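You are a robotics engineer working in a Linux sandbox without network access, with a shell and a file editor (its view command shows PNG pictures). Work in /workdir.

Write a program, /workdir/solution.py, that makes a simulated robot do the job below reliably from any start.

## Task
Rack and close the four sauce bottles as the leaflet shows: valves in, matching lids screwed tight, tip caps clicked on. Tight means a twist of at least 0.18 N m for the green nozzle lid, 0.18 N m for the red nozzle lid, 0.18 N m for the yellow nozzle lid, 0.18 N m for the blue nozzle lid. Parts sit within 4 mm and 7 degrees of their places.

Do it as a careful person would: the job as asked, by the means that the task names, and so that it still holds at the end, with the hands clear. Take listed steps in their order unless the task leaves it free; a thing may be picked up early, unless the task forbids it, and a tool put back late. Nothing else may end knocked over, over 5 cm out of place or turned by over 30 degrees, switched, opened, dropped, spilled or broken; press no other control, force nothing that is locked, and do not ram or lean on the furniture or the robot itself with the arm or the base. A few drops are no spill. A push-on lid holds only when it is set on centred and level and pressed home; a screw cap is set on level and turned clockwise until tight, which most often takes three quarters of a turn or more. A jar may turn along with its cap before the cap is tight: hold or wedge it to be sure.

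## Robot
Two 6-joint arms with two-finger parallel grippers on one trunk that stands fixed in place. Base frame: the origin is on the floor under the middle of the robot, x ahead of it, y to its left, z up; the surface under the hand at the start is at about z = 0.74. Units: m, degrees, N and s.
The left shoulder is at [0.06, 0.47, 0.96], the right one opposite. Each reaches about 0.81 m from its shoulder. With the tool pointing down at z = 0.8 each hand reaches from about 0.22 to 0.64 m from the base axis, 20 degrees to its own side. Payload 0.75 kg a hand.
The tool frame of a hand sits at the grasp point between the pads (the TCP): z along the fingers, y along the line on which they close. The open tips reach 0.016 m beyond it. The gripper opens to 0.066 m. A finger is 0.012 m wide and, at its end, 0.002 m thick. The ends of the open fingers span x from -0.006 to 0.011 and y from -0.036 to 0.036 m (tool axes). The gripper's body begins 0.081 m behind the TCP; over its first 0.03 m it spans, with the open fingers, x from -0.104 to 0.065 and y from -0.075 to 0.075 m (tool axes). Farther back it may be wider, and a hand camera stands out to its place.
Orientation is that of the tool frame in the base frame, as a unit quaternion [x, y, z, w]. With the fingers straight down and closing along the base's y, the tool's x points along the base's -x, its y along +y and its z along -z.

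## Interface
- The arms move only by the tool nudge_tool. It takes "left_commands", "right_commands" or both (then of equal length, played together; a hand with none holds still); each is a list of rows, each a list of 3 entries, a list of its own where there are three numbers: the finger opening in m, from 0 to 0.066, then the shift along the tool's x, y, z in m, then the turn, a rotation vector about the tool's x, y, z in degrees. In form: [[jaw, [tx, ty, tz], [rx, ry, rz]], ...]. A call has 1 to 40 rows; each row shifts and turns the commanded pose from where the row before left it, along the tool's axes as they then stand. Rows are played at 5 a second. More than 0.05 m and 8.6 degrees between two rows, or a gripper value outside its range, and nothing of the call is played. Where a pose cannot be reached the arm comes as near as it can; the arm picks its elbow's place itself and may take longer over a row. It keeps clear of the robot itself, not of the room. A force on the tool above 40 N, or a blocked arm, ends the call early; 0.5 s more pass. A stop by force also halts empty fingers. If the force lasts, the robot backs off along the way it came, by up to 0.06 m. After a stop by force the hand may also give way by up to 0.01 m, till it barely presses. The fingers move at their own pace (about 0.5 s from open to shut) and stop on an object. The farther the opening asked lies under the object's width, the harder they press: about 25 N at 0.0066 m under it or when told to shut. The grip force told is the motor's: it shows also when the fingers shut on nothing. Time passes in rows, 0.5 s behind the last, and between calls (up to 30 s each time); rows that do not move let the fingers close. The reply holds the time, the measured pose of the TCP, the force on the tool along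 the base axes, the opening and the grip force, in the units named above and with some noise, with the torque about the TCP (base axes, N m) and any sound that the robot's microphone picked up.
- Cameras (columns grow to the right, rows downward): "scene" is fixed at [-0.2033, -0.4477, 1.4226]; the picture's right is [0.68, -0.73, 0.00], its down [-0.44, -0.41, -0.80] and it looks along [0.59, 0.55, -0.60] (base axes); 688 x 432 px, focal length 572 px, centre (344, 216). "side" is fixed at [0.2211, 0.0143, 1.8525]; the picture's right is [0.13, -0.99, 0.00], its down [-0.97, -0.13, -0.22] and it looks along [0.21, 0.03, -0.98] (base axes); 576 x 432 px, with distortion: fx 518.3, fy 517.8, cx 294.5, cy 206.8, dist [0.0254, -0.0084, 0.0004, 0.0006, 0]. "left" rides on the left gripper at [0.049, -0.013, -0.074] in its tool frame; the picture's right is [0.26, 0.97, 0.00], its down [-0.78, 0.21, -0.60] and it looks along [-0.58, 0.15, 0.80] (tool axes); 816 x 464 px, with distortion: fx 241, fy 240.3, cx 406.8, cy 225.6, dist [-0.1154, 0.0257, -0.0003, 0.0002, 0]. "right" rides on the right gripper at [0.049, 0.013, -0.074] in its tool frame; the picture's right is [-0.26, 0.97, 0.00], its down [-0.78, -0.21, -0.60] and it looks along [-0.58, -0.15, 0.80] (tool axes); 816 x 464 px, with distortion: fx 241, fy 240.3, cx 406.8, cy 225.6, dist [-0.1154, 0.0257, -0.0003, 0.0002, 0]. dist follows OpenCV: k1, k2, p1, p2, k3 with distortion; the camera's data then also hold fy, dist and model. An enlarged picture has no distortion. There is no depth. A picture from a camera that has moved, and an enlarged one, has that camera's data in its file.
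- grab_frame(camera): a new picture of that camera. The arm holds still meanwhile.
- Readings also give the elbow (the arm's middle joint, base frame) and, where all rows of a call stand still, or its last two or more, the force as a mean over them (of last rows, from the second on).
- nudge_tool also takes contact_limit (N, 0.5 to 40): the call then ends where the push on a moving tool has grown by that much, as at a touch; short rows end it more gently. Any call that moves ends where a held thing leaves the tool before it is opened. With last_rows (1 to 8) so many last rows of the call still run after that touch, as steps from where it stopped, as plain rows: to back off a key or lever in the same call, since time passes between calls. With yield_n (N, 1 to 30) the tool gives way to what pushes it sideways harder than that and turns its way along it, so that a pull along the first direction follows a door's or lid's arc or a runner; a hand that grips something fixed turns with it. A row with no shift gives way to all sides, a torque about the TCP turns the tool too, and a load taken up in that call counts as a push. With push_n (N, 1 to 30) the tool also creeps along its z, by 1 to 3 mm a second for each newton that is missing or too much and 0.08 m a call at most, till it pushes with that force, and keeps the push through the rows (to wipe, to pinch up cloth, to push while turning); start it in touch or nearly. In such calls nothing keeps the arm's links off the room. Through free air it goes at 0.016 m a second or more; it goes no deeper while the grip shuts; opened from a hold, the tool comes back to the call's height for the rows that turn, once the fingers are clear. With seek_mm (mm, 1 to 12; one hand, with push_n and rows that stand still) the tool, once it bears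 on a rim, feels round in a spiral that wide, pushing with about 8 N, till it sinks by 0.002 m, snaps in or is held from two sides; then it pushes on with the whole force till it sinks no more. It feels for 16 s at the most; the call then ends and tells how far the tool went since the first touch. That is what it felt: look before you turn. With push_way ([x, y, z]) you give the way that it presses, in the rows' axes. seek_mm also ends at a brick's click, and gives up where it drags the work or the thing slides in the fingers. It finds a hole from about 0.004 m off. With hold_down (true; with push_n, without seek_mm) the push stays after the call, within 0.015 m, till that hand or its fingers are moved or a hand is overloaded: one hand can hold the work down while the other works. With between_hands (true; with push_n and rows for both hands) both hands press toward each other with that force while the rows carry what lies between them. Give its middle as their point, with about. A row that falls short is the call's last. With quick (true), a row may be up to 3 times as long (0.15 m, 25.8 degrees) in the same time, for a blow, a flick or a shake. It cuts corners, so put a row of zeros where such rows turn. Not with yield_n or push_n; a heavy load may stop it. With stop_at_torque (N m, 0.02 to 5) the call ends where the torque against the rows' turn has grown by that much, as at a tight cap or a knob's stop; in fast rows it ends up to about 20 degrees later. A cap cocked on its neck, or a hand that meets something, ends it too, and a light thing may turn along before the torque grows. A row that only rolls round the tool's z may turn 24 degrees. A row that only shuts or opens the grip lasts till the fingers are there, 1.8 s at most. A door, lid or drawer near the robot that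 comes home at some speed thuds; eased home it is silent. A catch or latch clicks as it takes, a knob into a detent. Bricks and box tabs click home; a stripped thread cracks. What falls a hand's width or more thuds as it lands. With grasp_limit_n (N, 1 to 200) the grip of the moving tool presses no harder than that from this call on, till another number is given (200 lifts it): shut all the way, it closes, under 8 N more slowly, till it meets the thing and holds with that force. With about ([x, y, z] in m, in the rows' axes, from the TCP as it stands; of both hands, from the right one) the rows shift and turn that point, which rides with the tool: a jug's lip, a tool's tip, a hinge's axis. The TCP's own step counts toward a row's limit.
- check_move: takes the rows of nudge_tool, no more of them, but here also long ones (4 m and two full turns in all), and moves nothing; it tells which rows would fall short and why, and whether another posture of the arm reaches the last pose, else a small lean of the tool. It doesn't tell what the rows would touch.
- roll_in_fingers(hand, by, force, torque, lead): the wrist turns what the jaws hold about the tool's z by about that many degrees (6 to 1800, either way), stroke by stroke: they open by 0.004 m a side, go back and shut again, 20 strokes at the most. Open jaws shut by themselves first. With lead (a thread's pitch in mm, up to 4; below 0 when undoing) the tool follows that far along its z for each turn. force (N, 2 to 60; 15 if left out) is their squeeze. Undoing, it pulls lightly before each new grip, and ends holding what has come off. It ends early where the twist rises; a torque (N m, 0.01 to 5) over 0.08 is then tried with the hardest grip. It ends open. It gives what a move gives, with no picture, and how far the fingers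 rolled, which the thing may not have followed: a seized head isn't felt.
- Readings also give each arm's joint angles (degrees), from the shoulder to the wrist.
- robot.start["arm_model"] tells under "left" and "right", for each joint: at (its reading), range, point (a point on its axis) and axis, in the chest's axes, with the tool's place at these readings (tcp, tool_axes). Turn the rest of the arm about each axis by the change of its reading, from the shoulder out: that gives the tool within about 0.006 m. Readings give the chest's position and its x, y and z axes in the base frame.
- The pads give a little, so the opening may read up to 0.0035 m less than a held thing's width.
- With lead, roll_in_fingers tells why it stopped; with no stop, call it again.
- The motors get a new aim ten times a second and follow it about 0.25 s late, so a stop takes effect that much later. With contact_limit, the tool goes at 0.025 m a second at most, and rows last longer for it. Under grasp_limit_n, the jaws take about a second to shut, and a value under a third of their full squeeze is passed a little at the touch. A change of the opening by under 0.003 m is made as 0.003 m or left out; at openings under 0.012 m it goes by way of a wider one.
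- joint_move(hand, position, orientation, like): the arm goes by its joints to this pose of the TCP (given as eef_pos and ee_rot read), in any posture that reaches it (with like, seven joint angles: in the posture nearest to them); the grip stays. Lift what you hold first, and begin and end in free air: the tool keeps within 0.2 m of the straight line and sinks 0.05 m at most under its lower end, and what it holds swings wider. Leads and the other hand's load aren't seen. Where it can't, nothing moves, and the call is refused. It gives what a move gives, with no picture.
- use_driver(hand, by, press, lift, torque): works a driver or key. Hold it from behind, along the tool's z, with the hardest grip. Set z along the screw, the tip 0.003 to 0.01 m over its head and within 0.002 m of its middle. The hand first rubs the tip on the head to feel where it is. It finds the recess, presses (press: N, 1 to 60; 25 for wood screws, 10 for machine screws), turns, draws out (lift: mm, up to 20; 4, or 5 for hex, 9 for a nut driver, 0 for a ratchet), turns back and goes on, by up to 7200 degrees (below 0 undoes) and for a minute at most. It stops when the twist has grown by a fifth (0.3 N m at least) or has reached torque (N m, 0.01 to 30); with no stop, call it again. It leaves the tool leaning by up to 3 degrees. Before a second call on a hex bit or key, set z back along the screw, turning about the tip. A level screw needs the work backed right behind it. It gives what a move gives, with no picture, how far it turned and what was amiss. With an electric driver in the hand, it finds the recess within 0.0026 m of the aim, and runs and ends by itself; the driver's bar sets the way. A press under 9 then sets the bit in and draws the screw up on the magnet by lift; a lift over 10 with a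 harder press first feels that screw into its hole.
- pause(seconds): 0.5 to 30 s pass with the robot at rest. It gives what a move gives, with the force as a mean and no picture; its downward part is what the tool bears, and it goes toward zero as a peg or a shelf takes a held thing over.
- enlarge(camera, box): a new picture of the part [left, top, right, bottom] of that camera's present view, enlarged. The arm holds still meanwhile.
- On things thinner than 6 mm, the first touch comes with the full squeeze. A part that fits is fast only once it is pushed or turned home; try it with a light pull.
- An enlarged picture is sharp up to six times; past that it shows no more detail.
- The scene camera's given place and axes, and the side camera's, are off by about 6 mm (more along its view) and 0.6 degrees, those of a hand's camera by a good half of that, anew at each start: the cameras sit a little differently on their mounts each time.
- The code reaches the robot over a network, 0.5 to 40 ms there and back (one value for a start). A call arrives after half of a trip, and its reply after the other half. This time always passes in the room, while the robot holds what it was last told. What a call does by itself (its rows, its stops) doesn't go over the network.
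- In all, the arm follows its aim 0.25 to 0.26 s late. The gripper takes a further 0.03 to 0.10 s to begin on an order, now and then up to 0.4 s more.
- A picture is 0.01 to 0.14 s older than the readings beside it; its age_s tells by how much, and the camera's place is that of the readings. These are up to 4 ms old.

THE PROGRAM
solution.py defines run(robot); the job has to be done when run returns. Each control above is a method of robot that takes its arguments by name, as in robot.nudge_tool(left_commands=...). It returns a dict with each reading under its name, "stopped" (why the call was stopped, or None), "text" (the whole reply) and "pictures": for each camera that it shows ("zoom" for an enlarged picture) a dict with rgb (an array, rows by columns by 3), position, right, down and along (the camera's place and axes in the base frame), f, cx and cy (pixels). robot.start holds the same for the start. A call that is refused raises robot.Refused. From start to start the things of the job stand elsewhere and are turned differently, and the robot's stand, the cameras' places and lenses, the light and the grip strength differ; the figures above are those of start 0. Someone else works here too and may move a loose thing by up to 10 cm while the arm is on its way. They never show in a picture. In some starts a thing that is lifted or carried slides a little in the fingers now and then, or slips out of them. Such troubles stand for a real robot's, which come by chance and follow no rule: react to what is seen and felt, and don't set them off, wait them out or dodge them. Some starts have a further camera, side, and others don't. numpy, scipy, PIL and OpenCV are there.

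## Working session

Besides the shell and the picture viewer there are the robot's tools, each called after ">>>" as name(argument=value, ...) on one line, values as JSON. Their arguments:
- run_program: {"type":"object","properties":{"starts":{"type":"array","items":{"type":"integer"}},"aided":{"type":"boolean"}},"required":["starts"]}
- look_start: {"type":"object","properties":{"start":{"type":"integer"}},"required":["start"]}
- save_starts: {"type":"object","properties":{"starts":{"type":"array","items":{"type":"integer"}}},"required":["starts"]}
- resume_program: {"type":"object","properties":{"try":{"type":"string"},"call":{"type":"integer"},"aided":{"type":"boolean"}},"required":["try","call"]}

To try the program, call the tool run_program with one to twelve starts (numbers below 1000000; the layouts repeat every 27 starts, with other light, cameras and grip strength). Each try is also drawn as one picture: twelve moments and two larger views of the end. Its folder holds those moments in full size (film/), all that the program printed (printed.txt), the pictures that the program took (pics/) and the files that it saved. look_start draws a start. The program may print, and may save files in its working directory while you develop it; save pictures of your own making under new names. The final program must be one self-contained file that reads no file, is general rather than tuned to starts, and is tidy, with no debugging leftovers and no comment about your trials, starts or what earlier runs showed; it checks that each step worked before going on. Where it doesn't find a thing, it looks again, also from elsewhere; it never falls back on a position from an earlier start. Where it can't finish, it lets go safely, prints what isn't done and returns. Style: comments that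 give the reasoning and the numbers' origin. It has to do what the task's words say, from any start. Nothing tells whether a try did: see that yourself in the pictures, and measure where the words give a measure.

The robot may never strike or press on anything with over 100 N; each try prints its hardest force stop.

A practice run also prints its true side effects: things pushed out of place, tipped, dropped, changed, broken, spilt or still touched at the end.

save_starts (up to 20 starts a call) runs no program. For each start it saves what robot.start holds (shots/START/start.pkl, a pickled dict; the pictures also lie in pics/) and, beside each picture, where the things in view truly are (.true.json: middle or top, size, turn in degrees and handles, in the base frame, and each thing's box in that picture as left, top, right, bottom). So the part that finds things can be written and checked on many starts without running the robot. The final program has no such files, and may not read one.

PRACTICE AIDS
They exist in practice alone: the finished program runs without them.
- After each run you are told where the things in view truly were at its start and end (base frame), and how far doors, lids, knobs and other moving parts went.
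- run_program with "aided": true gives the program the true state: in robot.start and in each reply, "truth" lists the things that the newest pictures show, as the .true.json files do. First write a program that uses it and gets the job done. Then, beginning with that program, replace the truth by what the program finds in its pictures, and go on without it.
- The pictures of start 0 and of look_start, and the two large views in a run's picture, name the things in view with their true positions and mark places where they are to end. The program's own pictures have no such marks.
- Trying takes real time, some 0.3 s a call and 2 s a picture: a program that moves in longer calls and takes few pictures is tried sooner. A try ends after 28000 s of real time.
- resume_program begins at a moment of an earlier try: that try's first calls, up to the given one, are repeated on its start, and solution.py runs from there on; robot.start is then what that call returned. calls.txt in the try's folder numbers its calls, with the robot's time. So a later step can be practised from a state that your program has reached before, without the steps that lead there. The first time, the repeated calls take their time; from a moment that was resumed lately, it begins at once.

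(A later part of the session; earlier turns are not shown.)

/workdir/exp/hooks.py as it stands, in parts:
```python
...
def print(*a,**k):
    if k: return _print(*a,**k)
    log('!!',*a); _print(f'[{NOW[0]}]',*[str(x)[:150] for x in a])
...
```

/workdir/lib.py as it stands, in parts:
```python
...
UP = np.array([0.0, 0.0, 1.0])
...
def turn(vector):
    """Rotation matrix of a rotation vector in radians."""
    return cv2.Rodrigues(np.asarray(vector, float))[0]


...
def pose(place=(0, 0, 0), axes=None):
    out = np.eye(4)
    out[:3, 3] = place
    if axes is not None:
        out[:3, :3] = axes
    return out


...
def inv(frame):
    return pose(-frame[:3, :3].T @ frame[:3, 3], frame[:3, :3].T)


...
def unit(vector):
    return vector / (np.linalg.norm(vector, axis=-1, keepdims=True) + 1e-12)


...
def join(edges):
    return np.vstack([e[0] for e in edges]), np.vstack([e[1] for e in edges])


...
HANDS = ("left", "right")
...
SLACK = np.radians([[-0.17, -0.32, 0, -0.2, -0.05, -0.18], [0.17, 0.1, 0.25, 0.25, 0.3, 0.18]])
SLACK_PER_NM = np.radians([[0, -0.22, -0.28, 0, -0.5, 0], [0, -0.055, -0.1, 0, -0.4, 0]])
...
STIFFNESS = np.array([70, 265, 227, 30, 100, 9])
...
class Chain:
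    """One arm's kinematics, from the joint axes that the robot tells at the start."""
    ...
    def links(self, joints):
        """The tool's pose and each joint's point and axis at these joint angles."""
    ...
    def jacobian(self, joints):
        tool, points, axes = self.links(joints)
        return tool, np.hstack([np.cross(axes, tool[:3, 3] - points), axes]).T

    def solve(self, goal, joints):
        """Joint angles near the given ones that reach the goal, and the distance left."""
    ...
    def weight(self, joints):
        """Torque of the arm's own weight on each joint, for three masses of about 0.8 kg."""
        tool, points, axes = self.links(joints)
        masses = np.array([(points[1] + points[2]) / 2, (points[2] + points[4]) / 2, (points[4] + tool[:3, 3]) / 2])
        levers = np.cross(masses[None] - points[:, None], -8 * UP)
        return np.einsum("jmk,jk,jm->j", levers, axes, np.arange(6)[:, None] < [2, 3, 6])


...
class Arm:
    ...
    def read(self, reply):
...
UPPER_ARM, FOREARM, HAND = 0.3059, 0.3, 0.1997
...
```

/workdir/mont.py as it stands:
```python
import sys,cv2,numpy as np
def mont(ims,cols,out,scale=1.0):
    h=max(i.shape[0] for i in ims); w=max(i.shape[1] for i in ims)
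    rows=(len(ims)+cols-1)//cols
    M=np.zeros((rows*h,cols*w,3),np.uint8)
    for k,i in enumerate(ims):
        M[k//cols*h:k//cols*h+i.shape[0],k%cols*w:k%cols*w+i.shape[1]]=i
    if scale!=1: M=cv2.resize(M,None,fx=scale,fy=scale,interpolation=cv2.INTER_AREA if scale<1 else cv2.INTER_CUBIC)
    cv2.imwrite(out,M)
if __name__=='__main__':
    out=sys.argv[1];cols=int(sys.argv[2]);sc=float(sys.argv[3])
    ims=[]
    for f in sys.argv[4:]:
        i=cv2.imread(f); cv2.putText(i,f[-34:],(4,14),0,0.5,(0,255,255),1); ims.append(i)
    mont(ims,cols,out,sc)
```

```bash
cd /workdir && for s in 4 7; do echo == $s; grep -E "STROKES|stroke |!!|===== lid|look . (green|red|yellow|blue) bottle" runs/032_start$s/dev.txt | awk '/===== lid/{f=1} f' | cut -c1-130 | head -75; done
```

```text
== 4
[331] ===== lid red cpu 56 real 493
[341]   look r red bottle  0.86 257 [-1.2, -0.3, -1.4, -0.1, 0.2, -0.0]
[349] STROKES red lid left 40 20.0 -95.0
[361]   stroke 12.0 [np.float64(0.04), np.float64(0.11)] z 901.9
[369]   stroke 12.0 [np.float64(0.03), np.float64(0.13)] z 900.7
[377]   stroke 12.0 [np.float64(0.04), np.float64(0.08)] z 899.5
[385]   stroke 12.0 [np.float64(-0.01), np.float64(0.17)] z 898.3
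[397]   stroke 26.0 [np.float64(0.11), np.float64(0.05), np.float64(0.06), np.float64(0.05), np.float64(0.21), np.float64(0.3)] z 
[409]   stroke 26.0 [np.float64(0.43), np.float64(0.38), np.float64(0.33), np.float64(0.33), np.float64(0.4), np.float64(0.41)] z 
[413]   look l red bottle  0.66 170 [-0.0, 0.9, 1.5, 0.2, -0.2, 0.0]
[414] ===== lid yellow cpu 63 real 676
[425]   look r yellow bottle  0.83 320 [-1.8, 0.4, -1.3, -0.2, 0.1, -0.0]
[435] STROKES yellow lid right 45 80.0 5.0
[446]   stroke 12.0 [np.float64(0.0), np.float64(0.08)] z 901.3
[454]   stroke 12.0 [np.float64(0.02), np.float64(0.12)] z 900.5
[462]   stroke 12.0 [np.float64(-0.01), np.float64(0.1)] z 899.8
[470]   stroke 12.0 [np.float64(0.03), np.float64(0.06)] z 898.7
[478]   stroke 12.0 [np.float64(0.04), np.float64(0.09)] z 897.9
[486]   stroke 12.0 [np.float64(0.0), np.float64(0.14)] z 897.4
[496]   stroke 26.0 [np.float64(0.07), np.float64(0.04), np.float64(0.12), np.float64(0.1)] z 896.3
[506]   stroke 26.0 [np.float64(0.06), np.float64(0.23), np.float64(0.37), np.float64(0.38)] z 895.7
[510]   look r yellow bottle  0.66 121 [-0.4, -0.4, 0.0, -0.3, 0.4, -0.0]
[511] ===== lid green cpu 72 real 881
[543]   look l green bottle  0.64 279 [0.8, -0.2, 0.2, -0.2, 0.1, -0.0]
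[555] STROKES green lid left 15 27.5 -92.5
[566]   stroke 12.0 [np.float64(0.04), np.float64(0.11)] z 901.5
[574]   stroke 12.0 [np.float64(0.06), np.float64(0.07)] z 900.1
[582]   stroke 12.0 [np.float64(0.02), np.float64(0.09)] z 898.8
[590]   stroke 12.0 [np.float64(0.07), np.float64(0.06)] z 897.3
[602]   stroke 26.0 [np.float64(0.07), np.float64(0.09), np.float64(0.04), np.float64(0.33), np.float64(0.34), np.float64(0.36)] z
[606]   look l green bottle  0.74 274 [-0.0, -0.0, 0.2, -0.0, 0.3, 0.0]
[607] ===== lid blue cpu 81 real 1059
[619]   look r blue bottle  0.71 304 [0.9, 0.0, -0.0, -0.1, 0.2, 0.0]
[628] STROKES blue lid right 40 95.0 -20.0
[639]   stroke 12.0 [np.float64(-0.01), np.float64(0.14)] z 901.2
[647]   stroke 12.0 [np.float64(-0.01), np.float64(0.08)] z 900.0
[655]   stroke 12.0 [np.float64(0.02), np.float64(0.14)] z 899.0
[663]   stroke 12.0 [np.float64(0.03), np.float64(0.09)] z 897.5
[675]   stroke 26.0 [np.float64(0.11), np.float64(0.05), np.float64(0.03), np.float64(0.08), np.float64(0.29), np.float64(0.36)] z
[687]   stroke 26.0 [np.float64(0.33), np.float64(0.29), np.float64(0.26), np.float64(0.37), np.float64(0.51), np.float64(0.51)] z
[691]   look r blue bottle  0.61 147 [-1.2, 0.6, -0.2, 0.1, 0.1, -0.0]
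[825] !! All four bottles are racked and closed.
== 7
[276] ===== lid red cpu 48 real 430
[286]   look r red bottle  0.75 209 [-0.3, 0.6, -0.7, 0.1, 0.4, 0.0]
[296] STROKES red lid left 20 20.0 -100.0
[308]   stroke 12.0 [np.float64(0.05), np.float64(0.12)] z 902.2
[316]   stroke 12.0 [np.float64(0.03), np.float64(0.13)] z 901.0
[324]   stroke 12.0 [np.float64(0.02), np.float64(0.12)] z 899.8
[332]   stroke 12.0 [np.float64(0.01), np.float64(0.15)] z 898.3
[344]   stroke 26.0 [np.float64(0.12), np.float64(0.05), np.float64(0.04), np.float64(0.34), np.float64(0.27), np.float64(0.41)] z
[353] !! a move was stopped: stopped in row 3 (left hand): the force on the tool passed its limit at 40 N (the readings are from a
[361] ===== lid yellow cpu 55 real 605
[363] !! no longer where it was: yellow lid
[389] ===== lid green cpu 57 real 634
[416]   look l green bottle  0.65 307 [0.4, 0.7, -0.0, -0.0, 0.3, -0.0]
[424] STROKES green lid left 0 32.5 -87.5
[435]   stroke 12.0 [np.float64(0.09), np.float64(0.03)] z 901.7
[443]   stroke 12.0 [np.float64(0.03), np.float64(0.02)] z 900.7
[451]   stroke 12.0 [np.float64(0.06), np.float64(0.04)] z 899.0
[459]   stroke 12.0 [np.float64(0.04), np.float64(0.05)] z 898.0
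[471]   stroke 26.0 [np.float64(0.08), np.float64(0.05), np.float64(0.04), np.float64(0.32), np.float64(0.14), np.float64(0.23)] z
[483]   stroke 26.0 [np.float64(0.28), np.float64(0.29), np.float64(0.39), np.float64(0.43), np.float64(0.32), np.float64(0.28)] z
[487]   look l green bottle  0.71 344 [7.0, 1.4, -2.3, 1.1, -4.2, 0.0]
[487] !! the green lid sticks 0.0037 m above its seat
[495] ===== lid blue cpu 65 real 841
[505]   look r blue bottle  0.58 247 [0.4, 1.1, -0.0, -0.2, 0.6, -0.0]
[514] STROKES blue lid right 20 102.5 -17.5
[525]   stroke 12.0 [np.float64(0.01), np.float64(0.1)] z 901.5
[533]   stroke 12.0 [np.float64(0.01), np.float64(0.14)] z 900.2
[541]   stroke 12.0 [np.float64(0.04), np.float64(0.06)] z 898.8
[549]   stroke 12.0 [np.float64(0.05), np.float64(0.13)] z 897.7
[561]   stroke 26.0 [np.float64(0.07), np.float64(0.07), np.float64(0.01), np.float64(0.28), np.float64(0.36), np.float64(0.43)] z
[565]   look r blue bottle  0.58 232 [-0.1, 0.2, -2.9, 0.1, 0.0, 0.0]
[565] !! the blue lid sticks 0.0035 m above its seat
[573] ===== lid red cpu 71 real 997
[573] STROKES red lid left 20 20.0 -100.0
[588]   stroke 26.0 [np.float64(0.29), np.float64(0.25), np.float64(0.28), np.float64(0.31), np.float64(0.33), np.float64(0.21)] z
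[592]   look l red bottle  0.74 272 [-0.2, 0.4, 0.9, 0.1, 0.3, 0.0]
[592] ===== lid yellow cpu 73 real 1033
[603]   look r yellow bottle  0.66 333 [-0.8, 0.6, -0.3, 0.2, 0.3, -0.0]
[615] STROKES yellow lid left 35 0.0 -95.0
[627]   stroke 12.0 [np.float64(-0.01), np.float64(0.14)] z 902.8
[635]   stroke 12.0 [np.float64(0.02), np.float64(-0.09)] z 901.5
[643]   stroke 12.0 [np.float64(0.01), np.float64(0.13)] z 900.5
[651]   stroke 12.0 [np.float64(0.0), np.float64(0.11)] z 899.5
[659]   stroke 12.0 [np.float64(0.03), np.float64(0.18)] z 898.4
[670]   stroke 26.0 [np.float64(0.1), np.float64(0.04), np.float64(0.04), np.float64(0.26), np.float64(0.44)] z 897.6
[681]   stroke 26.0 [np.float64(0.46), np.float64(0.4), np.float64(0.42), np.float64(0.44), np.float64(0.5)] z 896.5
[685]   look l yellow bottle  0.69 238 [-1.1, -0.6, 0.7, 0.0, 0.6, 0.0]
[686] ===== lid green cpu 81 real 1281
[686] STROKES green lid left 0 32.5 -87.5
[701]   stroke 26.0 [np.float64(0.31), np.float64(0.3), np.float64(0.28), np.float64(0.24), np.float64(0.23), np.float64(0.24)] z 
[705]   look l green bottle  0.66 322 [5.6, -1.8, -0.3, -0.8, -3.2, -0.0]
[705] !! the green lid sticks 0.0042 m above its seat
[713] ===== lid blue cpu 83 real 1352
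[713] STROKES blue lid right 20 102.5 -17.5
[728]   stroke 26.0 [np.float64(0.34), np.float64(0.26), np.float64(0.24), np.float64(0.24), np.float64(0.38), np.float64(0.34)] z
[732]   look r blue bottle  0.69 235 [-0.6, 0.1, -3.1, 0.1, 0.3, 0.0]
[732] !! the blue lid sticks 0.0064 m above its seat
[740] ===== lid green cpu 84 real 1416
[740] STROKES green lid left 0 32.5 -87.5
[755]   stroke 26.0 [np.float64(0.34), np.float64(0.3), np.float64(0.35), np.float64(0.43), np.float64(0.3), np.float64(0.22)] z 8
[759]   look l green bottle  0.63 314 [5.9, -2.4, 0.9, -1.1, -3.5, -0.0]
[759] !! the green lid sticks 0.0033 m above its seat
[767] ===== lid blue cpu 86 real 1471
[767] STROKES blue lid right 20 102.5 -17.5
[782]   stroke 26.0 [np.float64(0.24), np.float64(0.27), np.float64(0.23), np.float64(0.31), np.float64(0.38), np.float64(0.33)] z
[786]   look r blue bottle  0.63 214 [-0.1, 0.1, -0.2, 0.1, -0.0, 0.0]
[786] !! the blue lid sticks 0.0066 m above its seat
[794] ===== lid green cpu 88 real 1517
[794] STROKES green lid left 0 32.5 -87.5
[809]   stroke 26.0 [np.float64(0.36), np.float64(0.28), np.float64(0.29), np.float64(0.29), np.float64(0.24), np.float64(0.26)] z
[813]   look l green bottle  0.85 382 [8.0, 1.5, -3.7, 1.1, -4.5, -0.0]
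[813] !! the green lid sticks 0.0076 m above its seat
[821] ===== lid blue cpu 90 real 1559
[821] STROKES blue lid right 20 102.5 -17.5
[836]   stroke 26.0 [np.float64(0.35), np.float64(0.27), np.float64(0.27), np.float64(0.3), np.float64(0.33), np.float64(0.37)] z 
```

```bash
cd /workdir && grep -nE "^\[(4[2-8][0-9]|5[5-6][0-9])\]" runs/032_start7/dev.txt | sed 's/np.float64//g' | cut -c1-150; ls runs/032_start7/fit | grep -E "^04[2-8]|^056"
```

```text
253:[420]   lowered [1.1, -0.6, -0.2] [12.1, -8.2, 6.8]
254:[421]   look l green lid held 0.54 447 [-0.1, 0.1, -0.1, 0.1, 0.5, 0.0]
255:[421]   inserted [0.2, -0.0, 0.0] lean 0.3
256:[424]   look l green lid  0.63 571 [-0.1, -0.4, -0.0, 0.2, 0.3, -0.0]
257:[424]   stands green lid [511.8, 145.2, 876.9]
258:[424] STROKES green lid left 0 32.5 -87.5
259:[426]   look l green lid  0.6 544 [0.0, 0.2, 0.7, 0.1, 0.1, 0.0]
260:[429]   look l green lid  0.64 578 [0.3, -1.0, -0.2, 0.1, 0.2, 0.0]
261:[435]   stroke 12.0 [(0.09), (0.03)] z 901.7
262:[437]   look l green lid  0.64 575 [-1.5, 0.7, -1.0, 0.2, 0.2, 0.0]
263:[443]   stroke 12.0 [(0.03), (0.02)] z 900.7
264:[445]   look l green lid  0.63 564 [0.1, 1.6, -1.7, 0.2, 0.2, 0.0]
265:[451]   stroke 12.0 [(0.06), (0.04)] z 899.0
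266:[453]   look l green lid  0.62 555 [-0.2, 0.4, -1.0, 0.2, 0.2, 0.0]
267:[459]   stroke 12.0 [(0.04), (0.05)] z 898.0
268:[461]   look l green lid  0.62 559 [0.3, -0.2, -1.5, 0.1, 0.2, 0.0]
269:[471]   stroke 26.0 [(0.08), (0.05), (0.04), (0.32), (0.14), (0.23)] z 896.6
270:[473]   look l green lid  0.61 553 [-0.4, -0.1, -0.7, 0.1, 0.3, 0.0]
271:[483]   stroke 26.0 [(0.28), (0.29), (0.39), (0.43), (0.32), (0.28)] z 895.9
272:[486]   look l green lid  0.63 565 [0.1, -1.4, -0.1, 0.0, 0.1, 0.0]
273:[487]   look l green bottle  0.71 344 [7.0, 1.4, -2.3, 1.1, -4.2, 0.0]
274:[487] !! the green lid sticks 0.0037 m above its seat
275:[487] RECOVER
303:[551]   look r blue lid  0.59 486 [-0.3, -0.3, -1.4, -0.4, 0.3, -0.0]
304:[561]   stroke 26.0 [(0.07), (0.07), (0.01), (0.28), (0.36), (0.43)] z 896.3
305:[564]   look r blue lid  0.57 517 [-0.2, -0.8, -0.6, -0.0, 0.3, -0.0]
306:[565]   look r blue bottle  0.58 232 [-0.1, 0.2, -2.9, 0.1, 0.0, 0.0]
307:[565] !! the blue lid sticks 0.0035 m above its seat
308:[565] RECOVER
0421_lid.jpg
0424_lid.jpg
0426_lid.jpg
0429_lid.jpg
0437_lid.jpg
0445_lid.jpg
0453_lid.jpg
0461_lid.jpg
0473_lid.jpg
0486_lid.jpg
0487_bottle.jpg
0564_lid.jpg
0565_bottle.jpg
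```

```bash
cd /workdir && d=runs/032_start7/fit && python3 mont.py v/m.png 3 0.55 $d/0473_lid.jpg $d/0486_lid.jpg $d/0487_bottle.jpg $d/0551_lid.jpg $d/0564_lid.jpg $d/0565_bottle.jpg $d/0705_bottle.jpg $d/0732_bottle.jpg $d/0813_bottle.jpg
```

```text
(no output)
```

View /workdir/v/m.png

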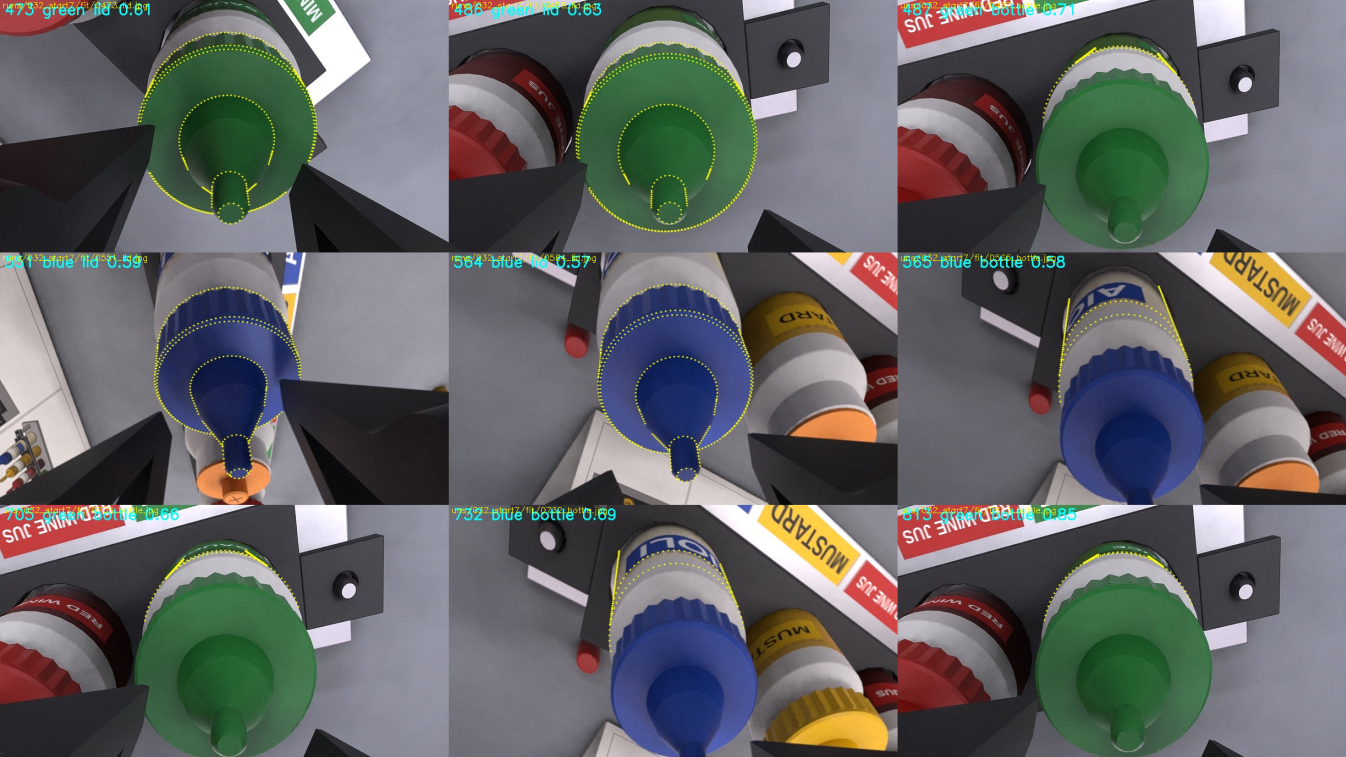

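```bash
cd /workdir && sed 's/np.float64//g' runs/032_start9/dev.txt | grep -v "cand\|detect" | awk '/===== plate/{f=1} f' | cut -c1-150 | sed -n 1,110p
```

```text
[44] ===== plate red cpu 20 real 99
[44]   plate room 14.2
[44]   plate room 14.2
[46]   gone? plate False ((0.93), 841)
[48]   gone? plate False ((0.92), 799)
[49]   look l plate  0.97 641 [0.3, 0.9, 1.0, -0.2, 0.2, 0.1]
[50]   look r plate  0.94 570 [1.1, -0.1, 1.2, -0.0, -0.1, 0.1]
[56]   settle 5 [-1.5, 1.1, 0.1]
[56]   settle 0 [-0.6, 0.0, -0.2]
[60]   look l plate held 0.88 345 [-0.6, -0.3, 0.4, -0.4, 0.2, 0.2]
[61]   look l rack  0.78 393 [-0.3, 1.2, 0.2, 0.0, 0.3, -0.2]
[62]   look r plate held 0.87 334 [-0.4, 0.8, 1.3, 0.8, 0.2, 0.1]
[63]   look r rack  0.73 343 [1.0, 0.4, 0.8, 0.1, 0.1, 0.0]
[68] hang True
[71]   look l plate  0.92 553 [0.2, 1.6, 1.6, -0.5, 0.2, -0.1]
[72]   look r plate  0.95 522 [0.7, 1.0, 1.1, 0.2, 0.0, -0.1]
[73] checkpoint bottlered
[73] ===== bottle red cpu 23 real 153
[73] FETCH red bottle [258.9, 218.0, 740.0] left tilt 20 h 0 -50 room 15.0 to [466.7, 21.8, 749.0]
[76]   gone? green bottle False ((0.9), 197)
[76]   gone? red bottle False ((0.62), 344)
[76]   look l red bottle  0.62 345 [-0.0, -0.1, 0.8, 0.1, -0.2, 0.0]
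[78]   look l red bottle  0.72 649 [0.3, 0.1, -0.1, 0.1, -0.2, -0.0]
[78]   settle 0 [-0.4, 0.3, 1.0]
[79]   grasped w 41.4 sq 24.2 pad-part [-0.7, 0.4, 126.2]
[81]   look l red bottle held 0.71 637 [-0.4, -0.4, -0.0, -0.3, -0.1, -0.0]
[83]   look l red bottle held 0.66 597 [-0.2, -0.1, 0.4, -0.0, -0.1, 0.0]
[84]   look l plate  0.85 704 [0.2, 0.9, 0.8, -0.2, 0.2, -0.2]
[90]   settle 5 [1.6, -0.8, 0.4]
[91]   lower from [0.0, 0.0, 48.6]
[92]   lowered [1.3, -1.7, 1.8] [1.4, -2.0, 5.1]
[93]   look l red bottle held 0.59 477 [-0.7, 0.2, 0.3, 0.1, 0.3, -0.0]
[93]   inserted [1.2, -0.2, 1.9] lean 0.3
[96]   look l red bottle  0.59 497 [-0.5, 0.3, -1.0, -0.1, -0.1, -0.0]
[96]   stands red bottle [467.7, 22.9, 750.6]
[97] checkpoint bottleyellow
[97] ===== bottle yellow cpu 25 real 188
[97] FETCH yellow bottle [643.1, 268.4, 740.0] left tilt 30 h 0 -60 room 15.0 to [467.0, -50.2, 749.0]
[99]   gone? yellow bottle False ((0.73), 365)
[99]   look l yellow bottle  0.73 365 [-1.8, -1.7, 0.6, 0.1, -0.1, 0.0]
[101]   look l yellow bottle  0.79 714 [0.4, 0.4, -0.1, 0.1, -0.3, 0.0]
[105]   settle 4 [-0.2, -0.1, -0.2]
[106]   grasped w 41.4 sq 24.1 pad-part [-0.6, -0.3, 126.1]
[108]   look l yellow bottle held 0.76 683 [-0.8, 0.3, -0.2, 0.0, -0.2, -0.0]
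[110] !! a move was stopped: stopped in row 22 (left hand): the force on the tool passed its limit at 40 N (the readings are from after the stop); the
[110] RECOVER
[115]   look l yellow bottle held 0.81 726 [7.3, -0.9, -1.4, -0.4, -3.3, -0.0]
[115]   lower from [10.3, 2.1, 19.7]
[116]   lowered [1.1, -1.3, 0.1] [-14.5, 5.9, -2.3]
[119]   look l yellow bottle  0.74 662 [0.5, 0.0, -0.2, 0.1, -0.1, 0.0]
[119]   stands yellow bottle [643.3, 265.8, 740.3]
[126] checkpoint bottlegreen
[126] ===== bottle green cpu 28 real 231
[126] FETCH green bottle [305.2, 348.0, 740.0] left tilt 5 h -30 -40 room 15.0 to [466.4, 93.8, 749.0]
[128]   gone? green bottle False ((0.5), 255)
[128]   look l green bottle  0.49 253 [-0.6, 0.6, 0.8, -0.1, -0.3, -0.0]
[130]   look l green bottle  0.65 581 [-0.5, 0.1, -0.4, -0.1, -0.0, -0.0]
[130]   settle 0 [-0.4, 0.5, 0.2]
[131]   grasped w 41.4 sq 24.2 pad-part [-0.3, 0.2, 125.7]
[133]   look l green bottle held 0.62 556 [0.8, -0.3, -0.0, -0.2, -0.2, -0.0]
[135]   look l green bottle held 0.65 586 [-0.2, -0.1, 0.1, -0.0, 0.0, -0.0]
[136]   look l plate  0.88 602 [-0.2, 0.8, 1.7, -0.0, -2.0, -0.0]
[142]   settle 5 [1.5, 0.1, -0.1]
[143]   lower from [0.0, 0.0, 47.1]
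[144]   lowered [2.6, -2.0, 0.1] [4.8, -4.2, 9.3]
[145]   look l green bottle held 0.6 542 [-1.9, -0.1, -0.1, -0.1, 0.9, 0.0]
[145]   inserted [1.4, -0.5, 0.1] lean 0.5
[148]   look l green bottle  0.57 512 [0.1, -0.2, -0.1, -0.2, 0.1, -0.0]
[148]   stands green bottle [467.3, 93.9, 750.6]
[149] checkpoint bottleblue
[149] ===== bottle blue cpu 30 real 270
[149] FETCH blue bottle [412.7, 319.8, 740.0] left tilt 45 h -70 -70 room 11.7 to [467.3, -122.2, 749.0]
[151]   gone? yellow bottle False ((0.68), 130)
[151]   look l blue bottle  0.59 269 [0.6, -1.0, 0.6, -0.7, -0.3, 0.0]
[153]   look l blue bottle  0.65 544 [-0.3, 1.0, -0.1, -0.3, -0.2, 0.0]
[154]   settle 1 [-0.0, -0.5, 0.1]
[155]   grasped w 41.1 sq 24.3 pad-part [-0.3, -0.4, 126.3]
[157]   look l blue bottle held 0.65 533 [0.3, 0.2, 0.1, 0.2, -0.5, 0.0]
[159]   look l blue bottle held 0.69 567 [-0.1, -0.0, 0.0, 0.0, -0.1, 0.0]
[160]   look l plate  0.0 0 [0.0, 0.0, 0.0, 0.0, 0.0, 0.0]
[161]   look l plate  0.0 0 [0.0, 0.0, 0.0, 0.0, 0.0, 0.0]
[161] !! the plate is not seen where it was
[161] RECOVER
[164] !! a move was stopped: stopped in row 7 (left hand): the force on the tool passed its limit at 40 N (the readings are from after the stop); the 
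[167] !! a move was stopped: stopped in row 4 (left hand): the force on the tool passed its limit at 40 N (the readings are from after the stop); the 
[171]   gone? yellow bottle False ((0.7), 155)
[172]   look l blue bottle held 0.68 575 [4.8, 0.2, 1.8, 0.1, -2.4, 0.0]
[172]   lower from [-0.7, -3.0, 20.4]
[173]   lowered [-1.1, -1.9, -0.2] [-7.9, 1.3, 4.2]
[176]   look l blue bottle  0.63 558 [0.1, 0.2, 0.2, -0.4, -0.2, 0.0]
[176]   stands blue bottle [412.1, 318.2, 740.4]
[184] checkpoint bottleyellow
[184] ===== bottle yellow cpu 34 real 316
[184] FETCH yellow bottle [643.3, 265.8, 740.3] left tilt 30 h 0 -60 room 15.0 to [467.0, -50.2, 749.0]
[186]   look l yellow bottle  0.72 355 [-0.1, -0.1, 0.2, 0.1, -0.1, 0.0]
[188]   look l yellow bottle  0.81 728 [0.2, 0.3, -0.1, 0.1, -0.3, 0.0]
[189]   settle 1 [-0.0, -0.5, 0.2]
[190]   grasped w 41.1 sq 24.0 pad-part [0.1, -0.4, 126.8]
[192]   look l yellow bottle held 0.76 683 [-0.4, 0.7, 0.3, 0.2, -0.1, 0.0]
[194] !! a move was stopped: stopped in row 22 (left hand): the force on the tool passed its limit at 40 N (the readings are from after the stop); the
[194] RECOVER
[199]   look l yellow bottle held 0.77 685 [-0.3, 0.1, -0.0, 0.1, 0.1, 0.0]
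[199]   lower from [-2.2, 3.4, 19.6]
[200]   lowered [-1.2, 0.2, -0.1] [-12.1, 5.0, 2.1]
[203]   look l yellow bottle  0.74 664 [0.5, -0.1, -0.3, 0.1, -0.1, 0.0]
[203]   stands yellow bottle [642.7, 266.2, 740.1]
[210] checkpoint bottleblue
[210] ===== bottle blue cpu 36 real 352
[210] FETCH blue bottle [412.1, 318.2, 740.4] left tilt 45 h -70 -70 room 11.7 to [467.3, -122.2, 749.0]
[212]   gone? yellow bottle False ((0.72), 138)
```

View /workdir/runs/032_start9/film.png

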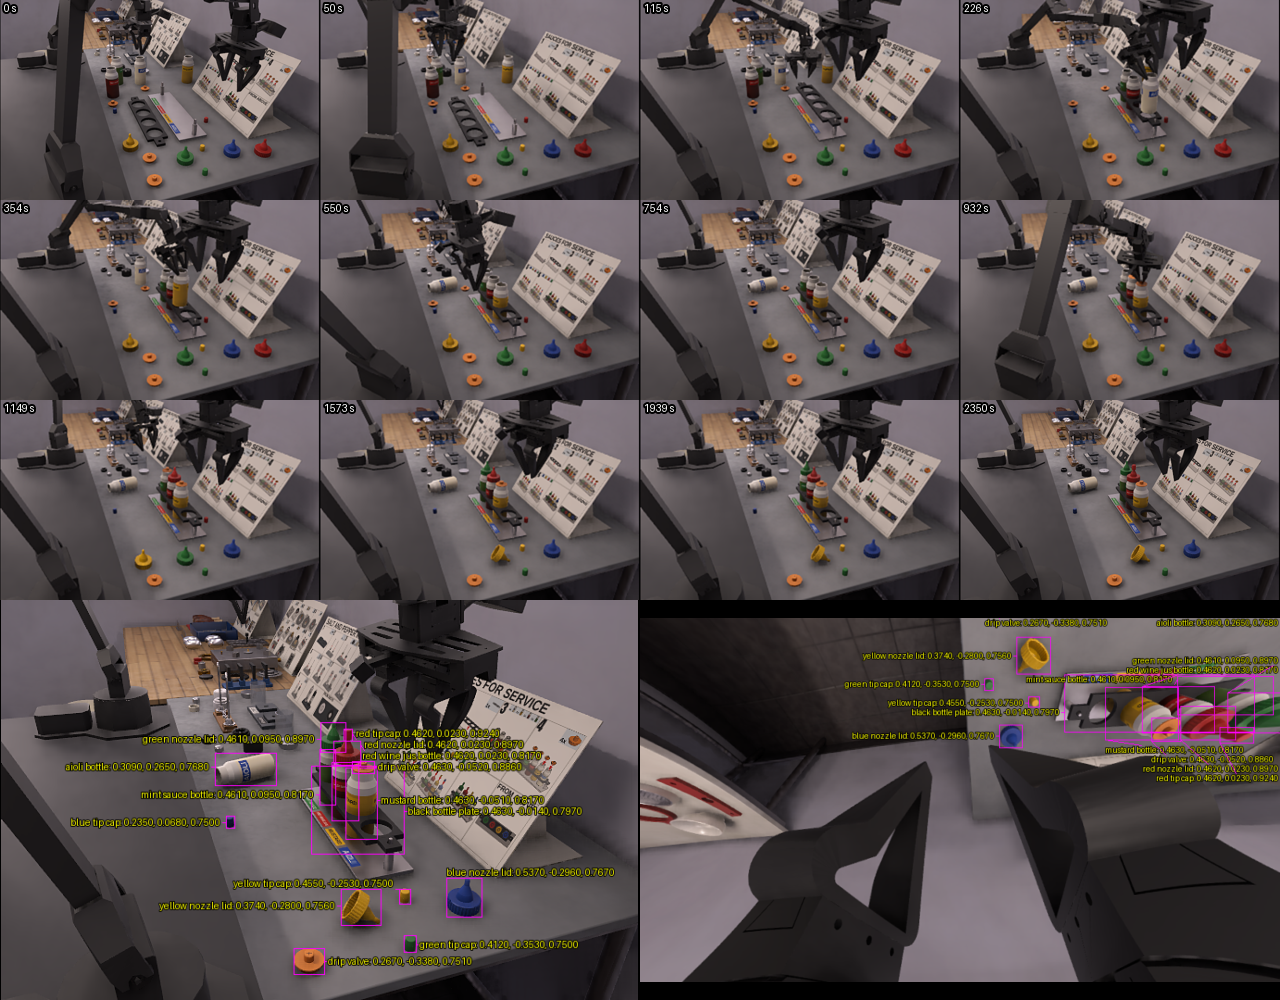

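```bash
cd /workdir && cat > stops.py <<'E'
from dev import *
import sys,pickle,lib,types
def calls(run):
    f=open(f'runs/{run}/calls.pkl','rb'); out=[]
    while True:
        try: out.append(pickle.load(f))
        except EOFError: return out
if __name__=='__main__':
  for run in sys.argv[1:]:
    C=calls(run); st=C[0][3]
    ch={h:Chain(st['arm_model'][h],np.array(st['chest position'])) for h in HANDS}
    last=st
    for n,name,k,r,t in C[1:]:
        if isinstance(r,str): print(run,n,name,'REFUSED',r[:150]); continue
        if r.get('stopped'):
            h='left' if 'left hand' in r['stopped'] else 'right'
            T=pose(r[h+'_eef_pos'],Rotation.from_quat(r[h+'_ee_rot']).as_matrix())
            w=T[:3,3]-HAND*T[:3,2]
            print(run,n,h,r['stopped'][11:60],'rows',len(k.get(h+'_commands',[])),'from',np.round(last[h+'_eef_pos'],3),'at',T[:3,3].round(3),'ext',np.linalg.norm(w-ch[h].shoulder).round(3),'J',np.round(r[h+'_joint angles']).astype(int),'F',r[h+'_contact_force'])
        if 'left_eef_pos' in r: last=r
E
python3 stops.py 032_start4 032_start9 032_start7 032_start12
```

```text
032_start4 141 left row 6 (left hand): the held thing left the tool;  rows 15 from [0.415 0.378 0.898] at [0.452 0.276 0.922] ext 0.429 J [ 28  13   0 101  -4  55  12] F [-0.8, 1.1, -0.7]
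032_start9 109 left row 22 (left hand): the force on the tool passed  rows 22 from [0.637 0.266 0.895] at [ 0.474 -0.049  0.938] ext 0.591 J [ 50  51   0  36   4  64 -10] F [-13.9, 16.4, -4.9]
032_start9 163 left row 7 (left hand): the force on the tool passed i rows 24 from [ 0.464 -0.118  0.953] at [ 0.54  -0.032  0.914] ext 0.585 J [ 40  54   0  41  27  51 -41] F [-12.6, 10.2, -3.0]
032_start9 166 left row 4 (left hand): the force on the tool passed i rows 16 from [ 0.54  -0.032  0.914] at [0.54  0.013 0.877] ext 0.56 J [ 37  50   0  56  33  46 -52] F [-14.6, 9.4, -1.8]
032_start9 193 left row 22 (left hand): the force on the tool passed  rows 22 from [0.639 0.265 0.895] at [ 0.471 -0.05   0.937] ext 0.59 J [ 50  51   0  37   4  65 -10] F [-13.2, 16.0, -5.4]
032_start9 271 left row 5 (left hand): the held thing left the tool;  rows 22 from [0.408 0.321 0.896] at [0.361 0.24  0.916] ext 0.288 J [  21   -1    0  134   70   36 -106] F [0.7, 0.0, 1.1]
032_start9 745 left row 4 (left hand): the held thing left the tool;  rows 4 from [0.465 0.031 0.906] at [0.474 0.039 0.906] ext 0.586 J [ 41  51   0  41  15  81 -67] F [12.2, -11.2, 7.0]
032_start9 929 left row 3 (left hand): the force on the tool passed i rows 4 from [0.461 0.027 0.906] at [0.462 0.028 0.907] ext 0.553 J [47 41  0 59  2 62 -5] F [3.6, -4.6, 4.7]
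032_start9 931 left ft hand): the held thing left the tool; the comma rows 0 from [0.462 0.028 0.907] at [0.462 0.027 0.911] ext 0.553 J [47 40  0 59  2 62 -5] F [-1.7, 1.7, 0.1]
032_start9 950 right row 8 (right hand): the held thing left the tool; rows 21 from [ 0.263 -0.256  0.803] at [ 0.372 -0.148  0.86 ] ext 0.411 J [ 36  21   0 106  32  46 -78] F [2.6, 1.7, -0.7]
032_start7 352 left row 3 (left hand): the force on the tool passed i rows 4 from [0.509 0.077 0.907] at [0.51  0.077 0.908] ext 0.552 J [40 40  0 60  3 62 -4] F [8.5, -7.3, 5.8]
032_start12 170 left row 3 (left hand): the force on the tool passed i rows 27 from [ 0.566 -0.018  0.958] at [ 0.551 -0.017  0.939] ext 0.585 J [ 39  52   0  41  27  52 -40] F [-15.3, 12.8, -3.6]
032_start12 174 left row 3 (left hand): the force on the tool passed i rows 27 from [ 0.553 -0.016  0.995] at [ 0.543 -0.016  0.954] ext 0.589 J [ 40  51   0  38  24  57 -36] F [-17.1, 14.2, -5.8]
032_start12 208 left row 3 (left hand): the force on the tool passed i rows 28 from [ 0.563 -0.018  0.953] at [ 0.544 -0.017  0.937] ext 0.579 J [ 39  50   0  46  28  50 -42] F [-14.9, 10.6, -3.5]
032_start12 240 left row 3 (left hand): the force on the tool passed i rows 28 from [ 0.564 -0.018  0.953] at [ 0.547 -0.018  0.937] ext 0.584 J [ 39  51   0  42  27  52 -41] F [-13.9, 11.6, -3.8]
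032_start12 527 left row 4 (left hand): the force on the tool passed i rows 4 from [0.565 0.127 0.907] at [0.567 0.129 0.908] ext 0.591 J [ 27  53   0  37  21  81 -66] F [16.8, -7.3, 6.6]
032_start12 643 left row 4 (left hand): the force on the tool passed i rows 4 from [0.56  0.126 0.907] at [0.56  0.128 0.908] ext 0.547 J [ 32  40   0  62   9  57 -24] F [11.2, -6.7, 5.5]
```

```bash
cd /workdir && cat > t50.py <<'E'
from stops import *
import re
for run in sys.argv[1:]:
    C=calls(run); st=C[0][3]
    ch={h:Chain(st['arm_model'][h],np.array(st['chest position'])) for h in HANDS}
    L=open(f'runs/{run}/dev.txt').read().splitlines()
    k=0
    for l in L:
        m=re.match(r'\[(\d+)\] STROKES (\w+) lid (\w+) (\d+)',l)
        if m: h=m.group(3); tag=l; k=0
        m=re.match(r'\[(\d+)\]   stroke 26.0 (.*) z',l)
        if m:
            e=int(m.group(1)); cnt=m.group(2).count('float'); k+=1
            if k>2: continue
            out=[]
            for n,name,kw,r,t in C[e-1-cnt:e-1]:
                T=pose(r[h+'_eef_pos'],Rotation.from_quat(r[h+'_ee_rot']).as_matrix()); w=T[:3,3]-HAND*T[:3,2]
                F=np.array(r[h+'_contact_force']); rad=unit((T[:3,3]-ch[h].shoulder)*[1,1,0])
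                out.append('%d:%d/%d/%d'%(np.linalg.norm(w-ch[h].shoulder)*1000,F@rad,F@np.cross(UP,rad),F[2]))
            print(run[-2:],tag.split('STROKES')[1],' '.join(out))
E
python3 t50.py 032_start4 032_start7 032_start12 | head -40
```

```text
t4  red lid left 40 20.0 -95.0 555:16/-1/25 529:14/-2/23 519:13/0/23 528:-10/-2/26 553:-13/-4/28 588:-19/-6/29
t4  red lid left 40 20.0 -95.0 551:16/-1/25 526:17/-1/22 515:17/-1/23 525:-10/-2/27 549:-10/-4/28 585:-16/-7/28
t4  yellow lid right 45 80.0 5.0 560:17/-2/23 550:16/0/24 561:-16/-3/27 588:-19/-5/28
t4  yellow lid right 45 80.0 5.0 560:17/-1/23 552:14/0/23 562:-13/-3/28 589:-19/-4/28
t4  green lid left 15 27.5 -92.5 575:13/-1/24 565:9/0/23 560:12/0/23 564:-15/0/24 573:-16/-1/24 588:-16/-1/23
t4  blue lid right 40 95.0 -20.0 554:15/-1/25 531:15/-2/24 521:13/0/22 533:-12/-1/27 558:-14/-5/27 594:-24/-6/28
t4  blue lid right 40 95.0 -20.0 551:17/-1/24 527:15/-1/24 518:16/-1/22 529:-12/-3/27 555:-13/-5/26 591:-19/-6/27
t7  red lid left 20 20.0 -100.0 571:16/0/25 557:15/0/23 552:15/0/24 556:-18/-2/25 569:-9/-1/28 586:-20/-2/25
t7  green lid left 0 32.5 -87.5 578:-7/0/25 579:-18/0/24 579:12/0/32 579:15/0/27 577:17/0/20 576:14/1/18
t7  green lid left 0 32.5 -87.5 577:-15/0/21 578:-9/0/22 578:21/0/33 578:10/0/22 577:17/0/19 576:14/0/18
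t7  blue lid right 20 102.5 -17.5 572:11/0/25 558:9/0/26 553:9/0/25 558:-13/0/28 570:-22/-1/27 589:-24/-2/27
t7  red lid left 20 20.0 -100.0 569:13/-1/25 556:12/-2/25 551:6/0/24 555:-17/-1/25 566:-19/-2/24 586:-23/-2/25
t7  yellow lid left 35 0.0 -95.0 563:17/-1/24 549:17/-1/24 549:-14/-1/25 565:-16/-3/25 594:-20/-5/27
t7  yellow lid left 35 0.0 -95.0 560:19/-2/24 546:20/-1/23 548:-12/-2/25 564:-14/-3/25 590:-22/-6/27
t7  green lid left 0 32.5 -87.5 579:-18/0/24 580:-9/0/26 581:-18/0/25 580:19/0/30 579:0/0/17 578:15/0/21
t7  blue lid right 20 102.5 -17.5 570:11/0/26 557:10/0/26 551:10/-1/24 556:-19/0/27 569:-21/-2/26 588:-22/-2/26
t7  green lid left 0 32.5 -87.5 577:-1/0/28 579:-19/0/24 578:5/0/32 578:8/0/24 577:20/0/19 577:-3/0/15
t7  blue lid right 20 102.5 -17.5 569:4/0/25 556:10/-1/24 551:4/0/23 555:-17/-2/26 568:-17/-2/27 587:-22/-2/25
t7  green lid left 0 32.5 -87.5 578:-17/-1/23 579:-18/0/25 580:-8/0/25 579:14/0/29 578:16/0/22 578:17/-1/22
t7  blue lid right 20 102.5 -17.5 570:13/-1/25 556:8/0/24 551:11/0/25 555:-16/-2/26 568:-19/-3/27 586:-21/-3/26
t7  green lid left 0 32.5 -87.5 577:-16/0/24 578:-4/0/28 579:0/0/30 579:21/0/28 578:-1/0/17 577:16/0/22
t7  blue lid right 20 102.5 -17.5 570:14/-1/25 556:11/-1/25 552:4/-1/25 556:-20/-1/28 568:-19/-2/26 586:-20/-4/26
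t7  green lid left 0 32.5 -87.5 578:-19/0/24 579:-6/0/28 579:4/0/33 580:8/0/27 578:6/0/19 577:14/0/23
t7  blue lid right 20 102.5 -17.5 569:11/-1/26 555:11/-1/26 551:7/-1/24 556:-18/-2/26 569:-20/-2/27 588:-21/-2/26
12  red lid left 25 25.0 -95.0 569:10/0/25 551:10/0/24 546:4/0/23 551:-21/-1/27 569:-20/-2/27 591:-24/-3/26
12  green lid left 5 30.0 -90.0 577:8/0/19 574:15/0/20 574:-11/0/20 575:0/0/27 577:-12/0/22 581:8/0/28
12  yellow lid left 35 5.0 -85.0 567:17/-1/24 553:17/-1/23 553:-14/-1/25 566:-10/-3/26 591:-18/-4/25
12  yellow lid left 35 5.0 -85.0 568:18/-1/25 553:17/0/25 554:-18/-1/28 566:-19/-3/27 591:-25/-5/28
12  red lid left 25 25.0 -95.0 565:14/-2/24 549:13/-2/24 543:11/-2/24 549:-19/-2/26 566:-22/-2/27 589:-23/-4/25
```

```bash
cd /workdir && cat > t51.py <<'E'
from stops import *
rec=[]
for run in sys.argv[1:]:
    C=calls(run); st=C[0][3]
    ch={h:Chain(st['arm_model'][h],np.array(st['chest position'])) for h in HANDS}
    last=st
    for n,name,k,r,t in C[1:]:
        if isinstance(r,str): continue
        if name=='nudge_tool':
          for h in HANDS:
            rows=k.get(h+'_commands')
            if not rows or len(rows)<6: continue
            T=pose(last[h+'_eef_pos'],Rotation.from_quat(last[h+'_ee_rot']).as_matrix())
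            q=np.radians(last[h+'_joint angles'])[ch[h].real]; Q=[q]
            stop=r['stopped'] and 'force' in r['stopped'] and int(r['stopped'].split('row ')[1].split()[0])
            for row in rows[:stop] if stop else rows:
                T=T@pose(row[1],turn(np.radians(row[2]))); q=ch[h].solve(T,q)[0]; Q.append(q)
            Q=np.array(Q); V=np.diff(Q,axis=0)*5
            out=[]
            for q,v in zip(Q[1:],V):
                J=ch[h].jacobian(q)[1]; sl=SLACK+SLACK_PER_NM*ch[h].weight(q)
                tc=STIFFNESS*(sl[1]-sl[0])/2*np.sign(v)*(abs(v)>0.01)
                Ji=np.linalg.inv(J.T)[:3]
                tl,P,_=ch[h].links(q)
                out.append(np.r_[Ji@tc,Ji@(v*[5.76,20,18.5,6.78,6.28,1.2]),np.linalg.norm(P[4]-P[1]),np.degrees(v)/5,np.degrees(q[4])])
            rec.append((run[-2:],n,bool(stop),np.array(out)))
        if 'left_eef_pos' in r: last=r
pickle.dump(rec,open('/tmp/rec.pkl','wb'))
for b in (0,0.03,0.1,0.2,0.4):
    pk=np.array([np.linalg.norm(o[:,:3]+b*o[:,3:6],axis=1).max() for *_,o in rec]); s=np.array([r[2] for r in rec])
    print(b,'stops',pk[s].round(),'non-stops top',np.sort(pk[~s])[::-1][[0,1,2,5,10,20,40,80]].round(),len(pk))
for a,n,s,o in rec:
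    if s: print(a,n,'ext',o[-4:,6].round(3),'elbow/row',o[-4:,9].round(1),'sh',o[-4:,8].round(1),'Fc',np.linalg.norm(o[-4:,:3],axis=1).round())
E
python3 t51.py 032_start4 032_start7 032_start12 032_start9
```

```text
0 stops [ 57.  65.  54.  56. 104.  84.  45.  99.] non-stops top [123. 106.  99.  83.  81.  77.  72.  68.] 1243
0.03 stops [ 66.  77.  61.  64. 105.  85.  51. 100.] non-stops top [129. 108. 105.  94.  88.  82.  79.  72.] 1243
0.1 stops [ 87. 104.  77.  82. 109.  91.  63. 103.] non-stops top [145. 129. 128. 121. 111. 103.  94.  86.] 1243
0.2 stops [117. 144.  99. 108. 126. 104.  81. 121.] non-stops top [174. 173. 168. 158. 145. 136. 120. 109.] 1243
0.4 stops [177. 223. 144. 159. 177. 141. 117. 170.] non-stops top [264. 263. 252. 233. 215. 201. 178. 159.] 1243
12 170 ext [0.586 0.564 0.548] elbow/row [10.1 13.2  7.7] sh [-6.4 -6.9 -4.1] Fc [57. 40. 33.]
12 174 ext [0.59  0.569 0.553] elbow/row [11.8 14.5  8.1] sh [-6.9 -6.1 -3.1] Fc [65. 42. 35.]
12 208 ext [0.583 0.563 0.549] elbow/row [ 8.  11.9  7.1] sh [-5.2 -6.4 -3.9] Fc [54. 39. 33.]
12 240 ext [0.585 0.565 0.55 ] elbow/row [ 8.8 12.1  7.1] sh [-5.6 -6.5 -3.9] Fc [56. 40. 34.]
t9 109 ext [0.595 0.587 0.585 0.585] elbow/row [6.2 6.2 1.8 0. ] sh [-4.7 -3.3 -0.9  0. ] Fc [75. 59. 55.  0.]
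t9 163 ext [0.597 0.591 0.583 0.577] elbow/row [-0.7  5.2  6.6  3.7] sh [ 0.3 -3.4 -1.9 -0.8] Fc [84. 67. 53. 48.]
t9 166 ext [0.573 0.554 0.534 0.517] elbow/row [ 7.7 10.2  8.5  6.6] sh [-4.5 -5.  -4.1 -3.2] Fc [45. 36. 30. 27.]
t9 193 ext [0.594 0.587 0.584 0.584] elbow/row [6.1 6.1 1.7 0. ] sh [-4.6 -3.2 -0.9  0. ] Fc [73. 57. 54.  0.]
```

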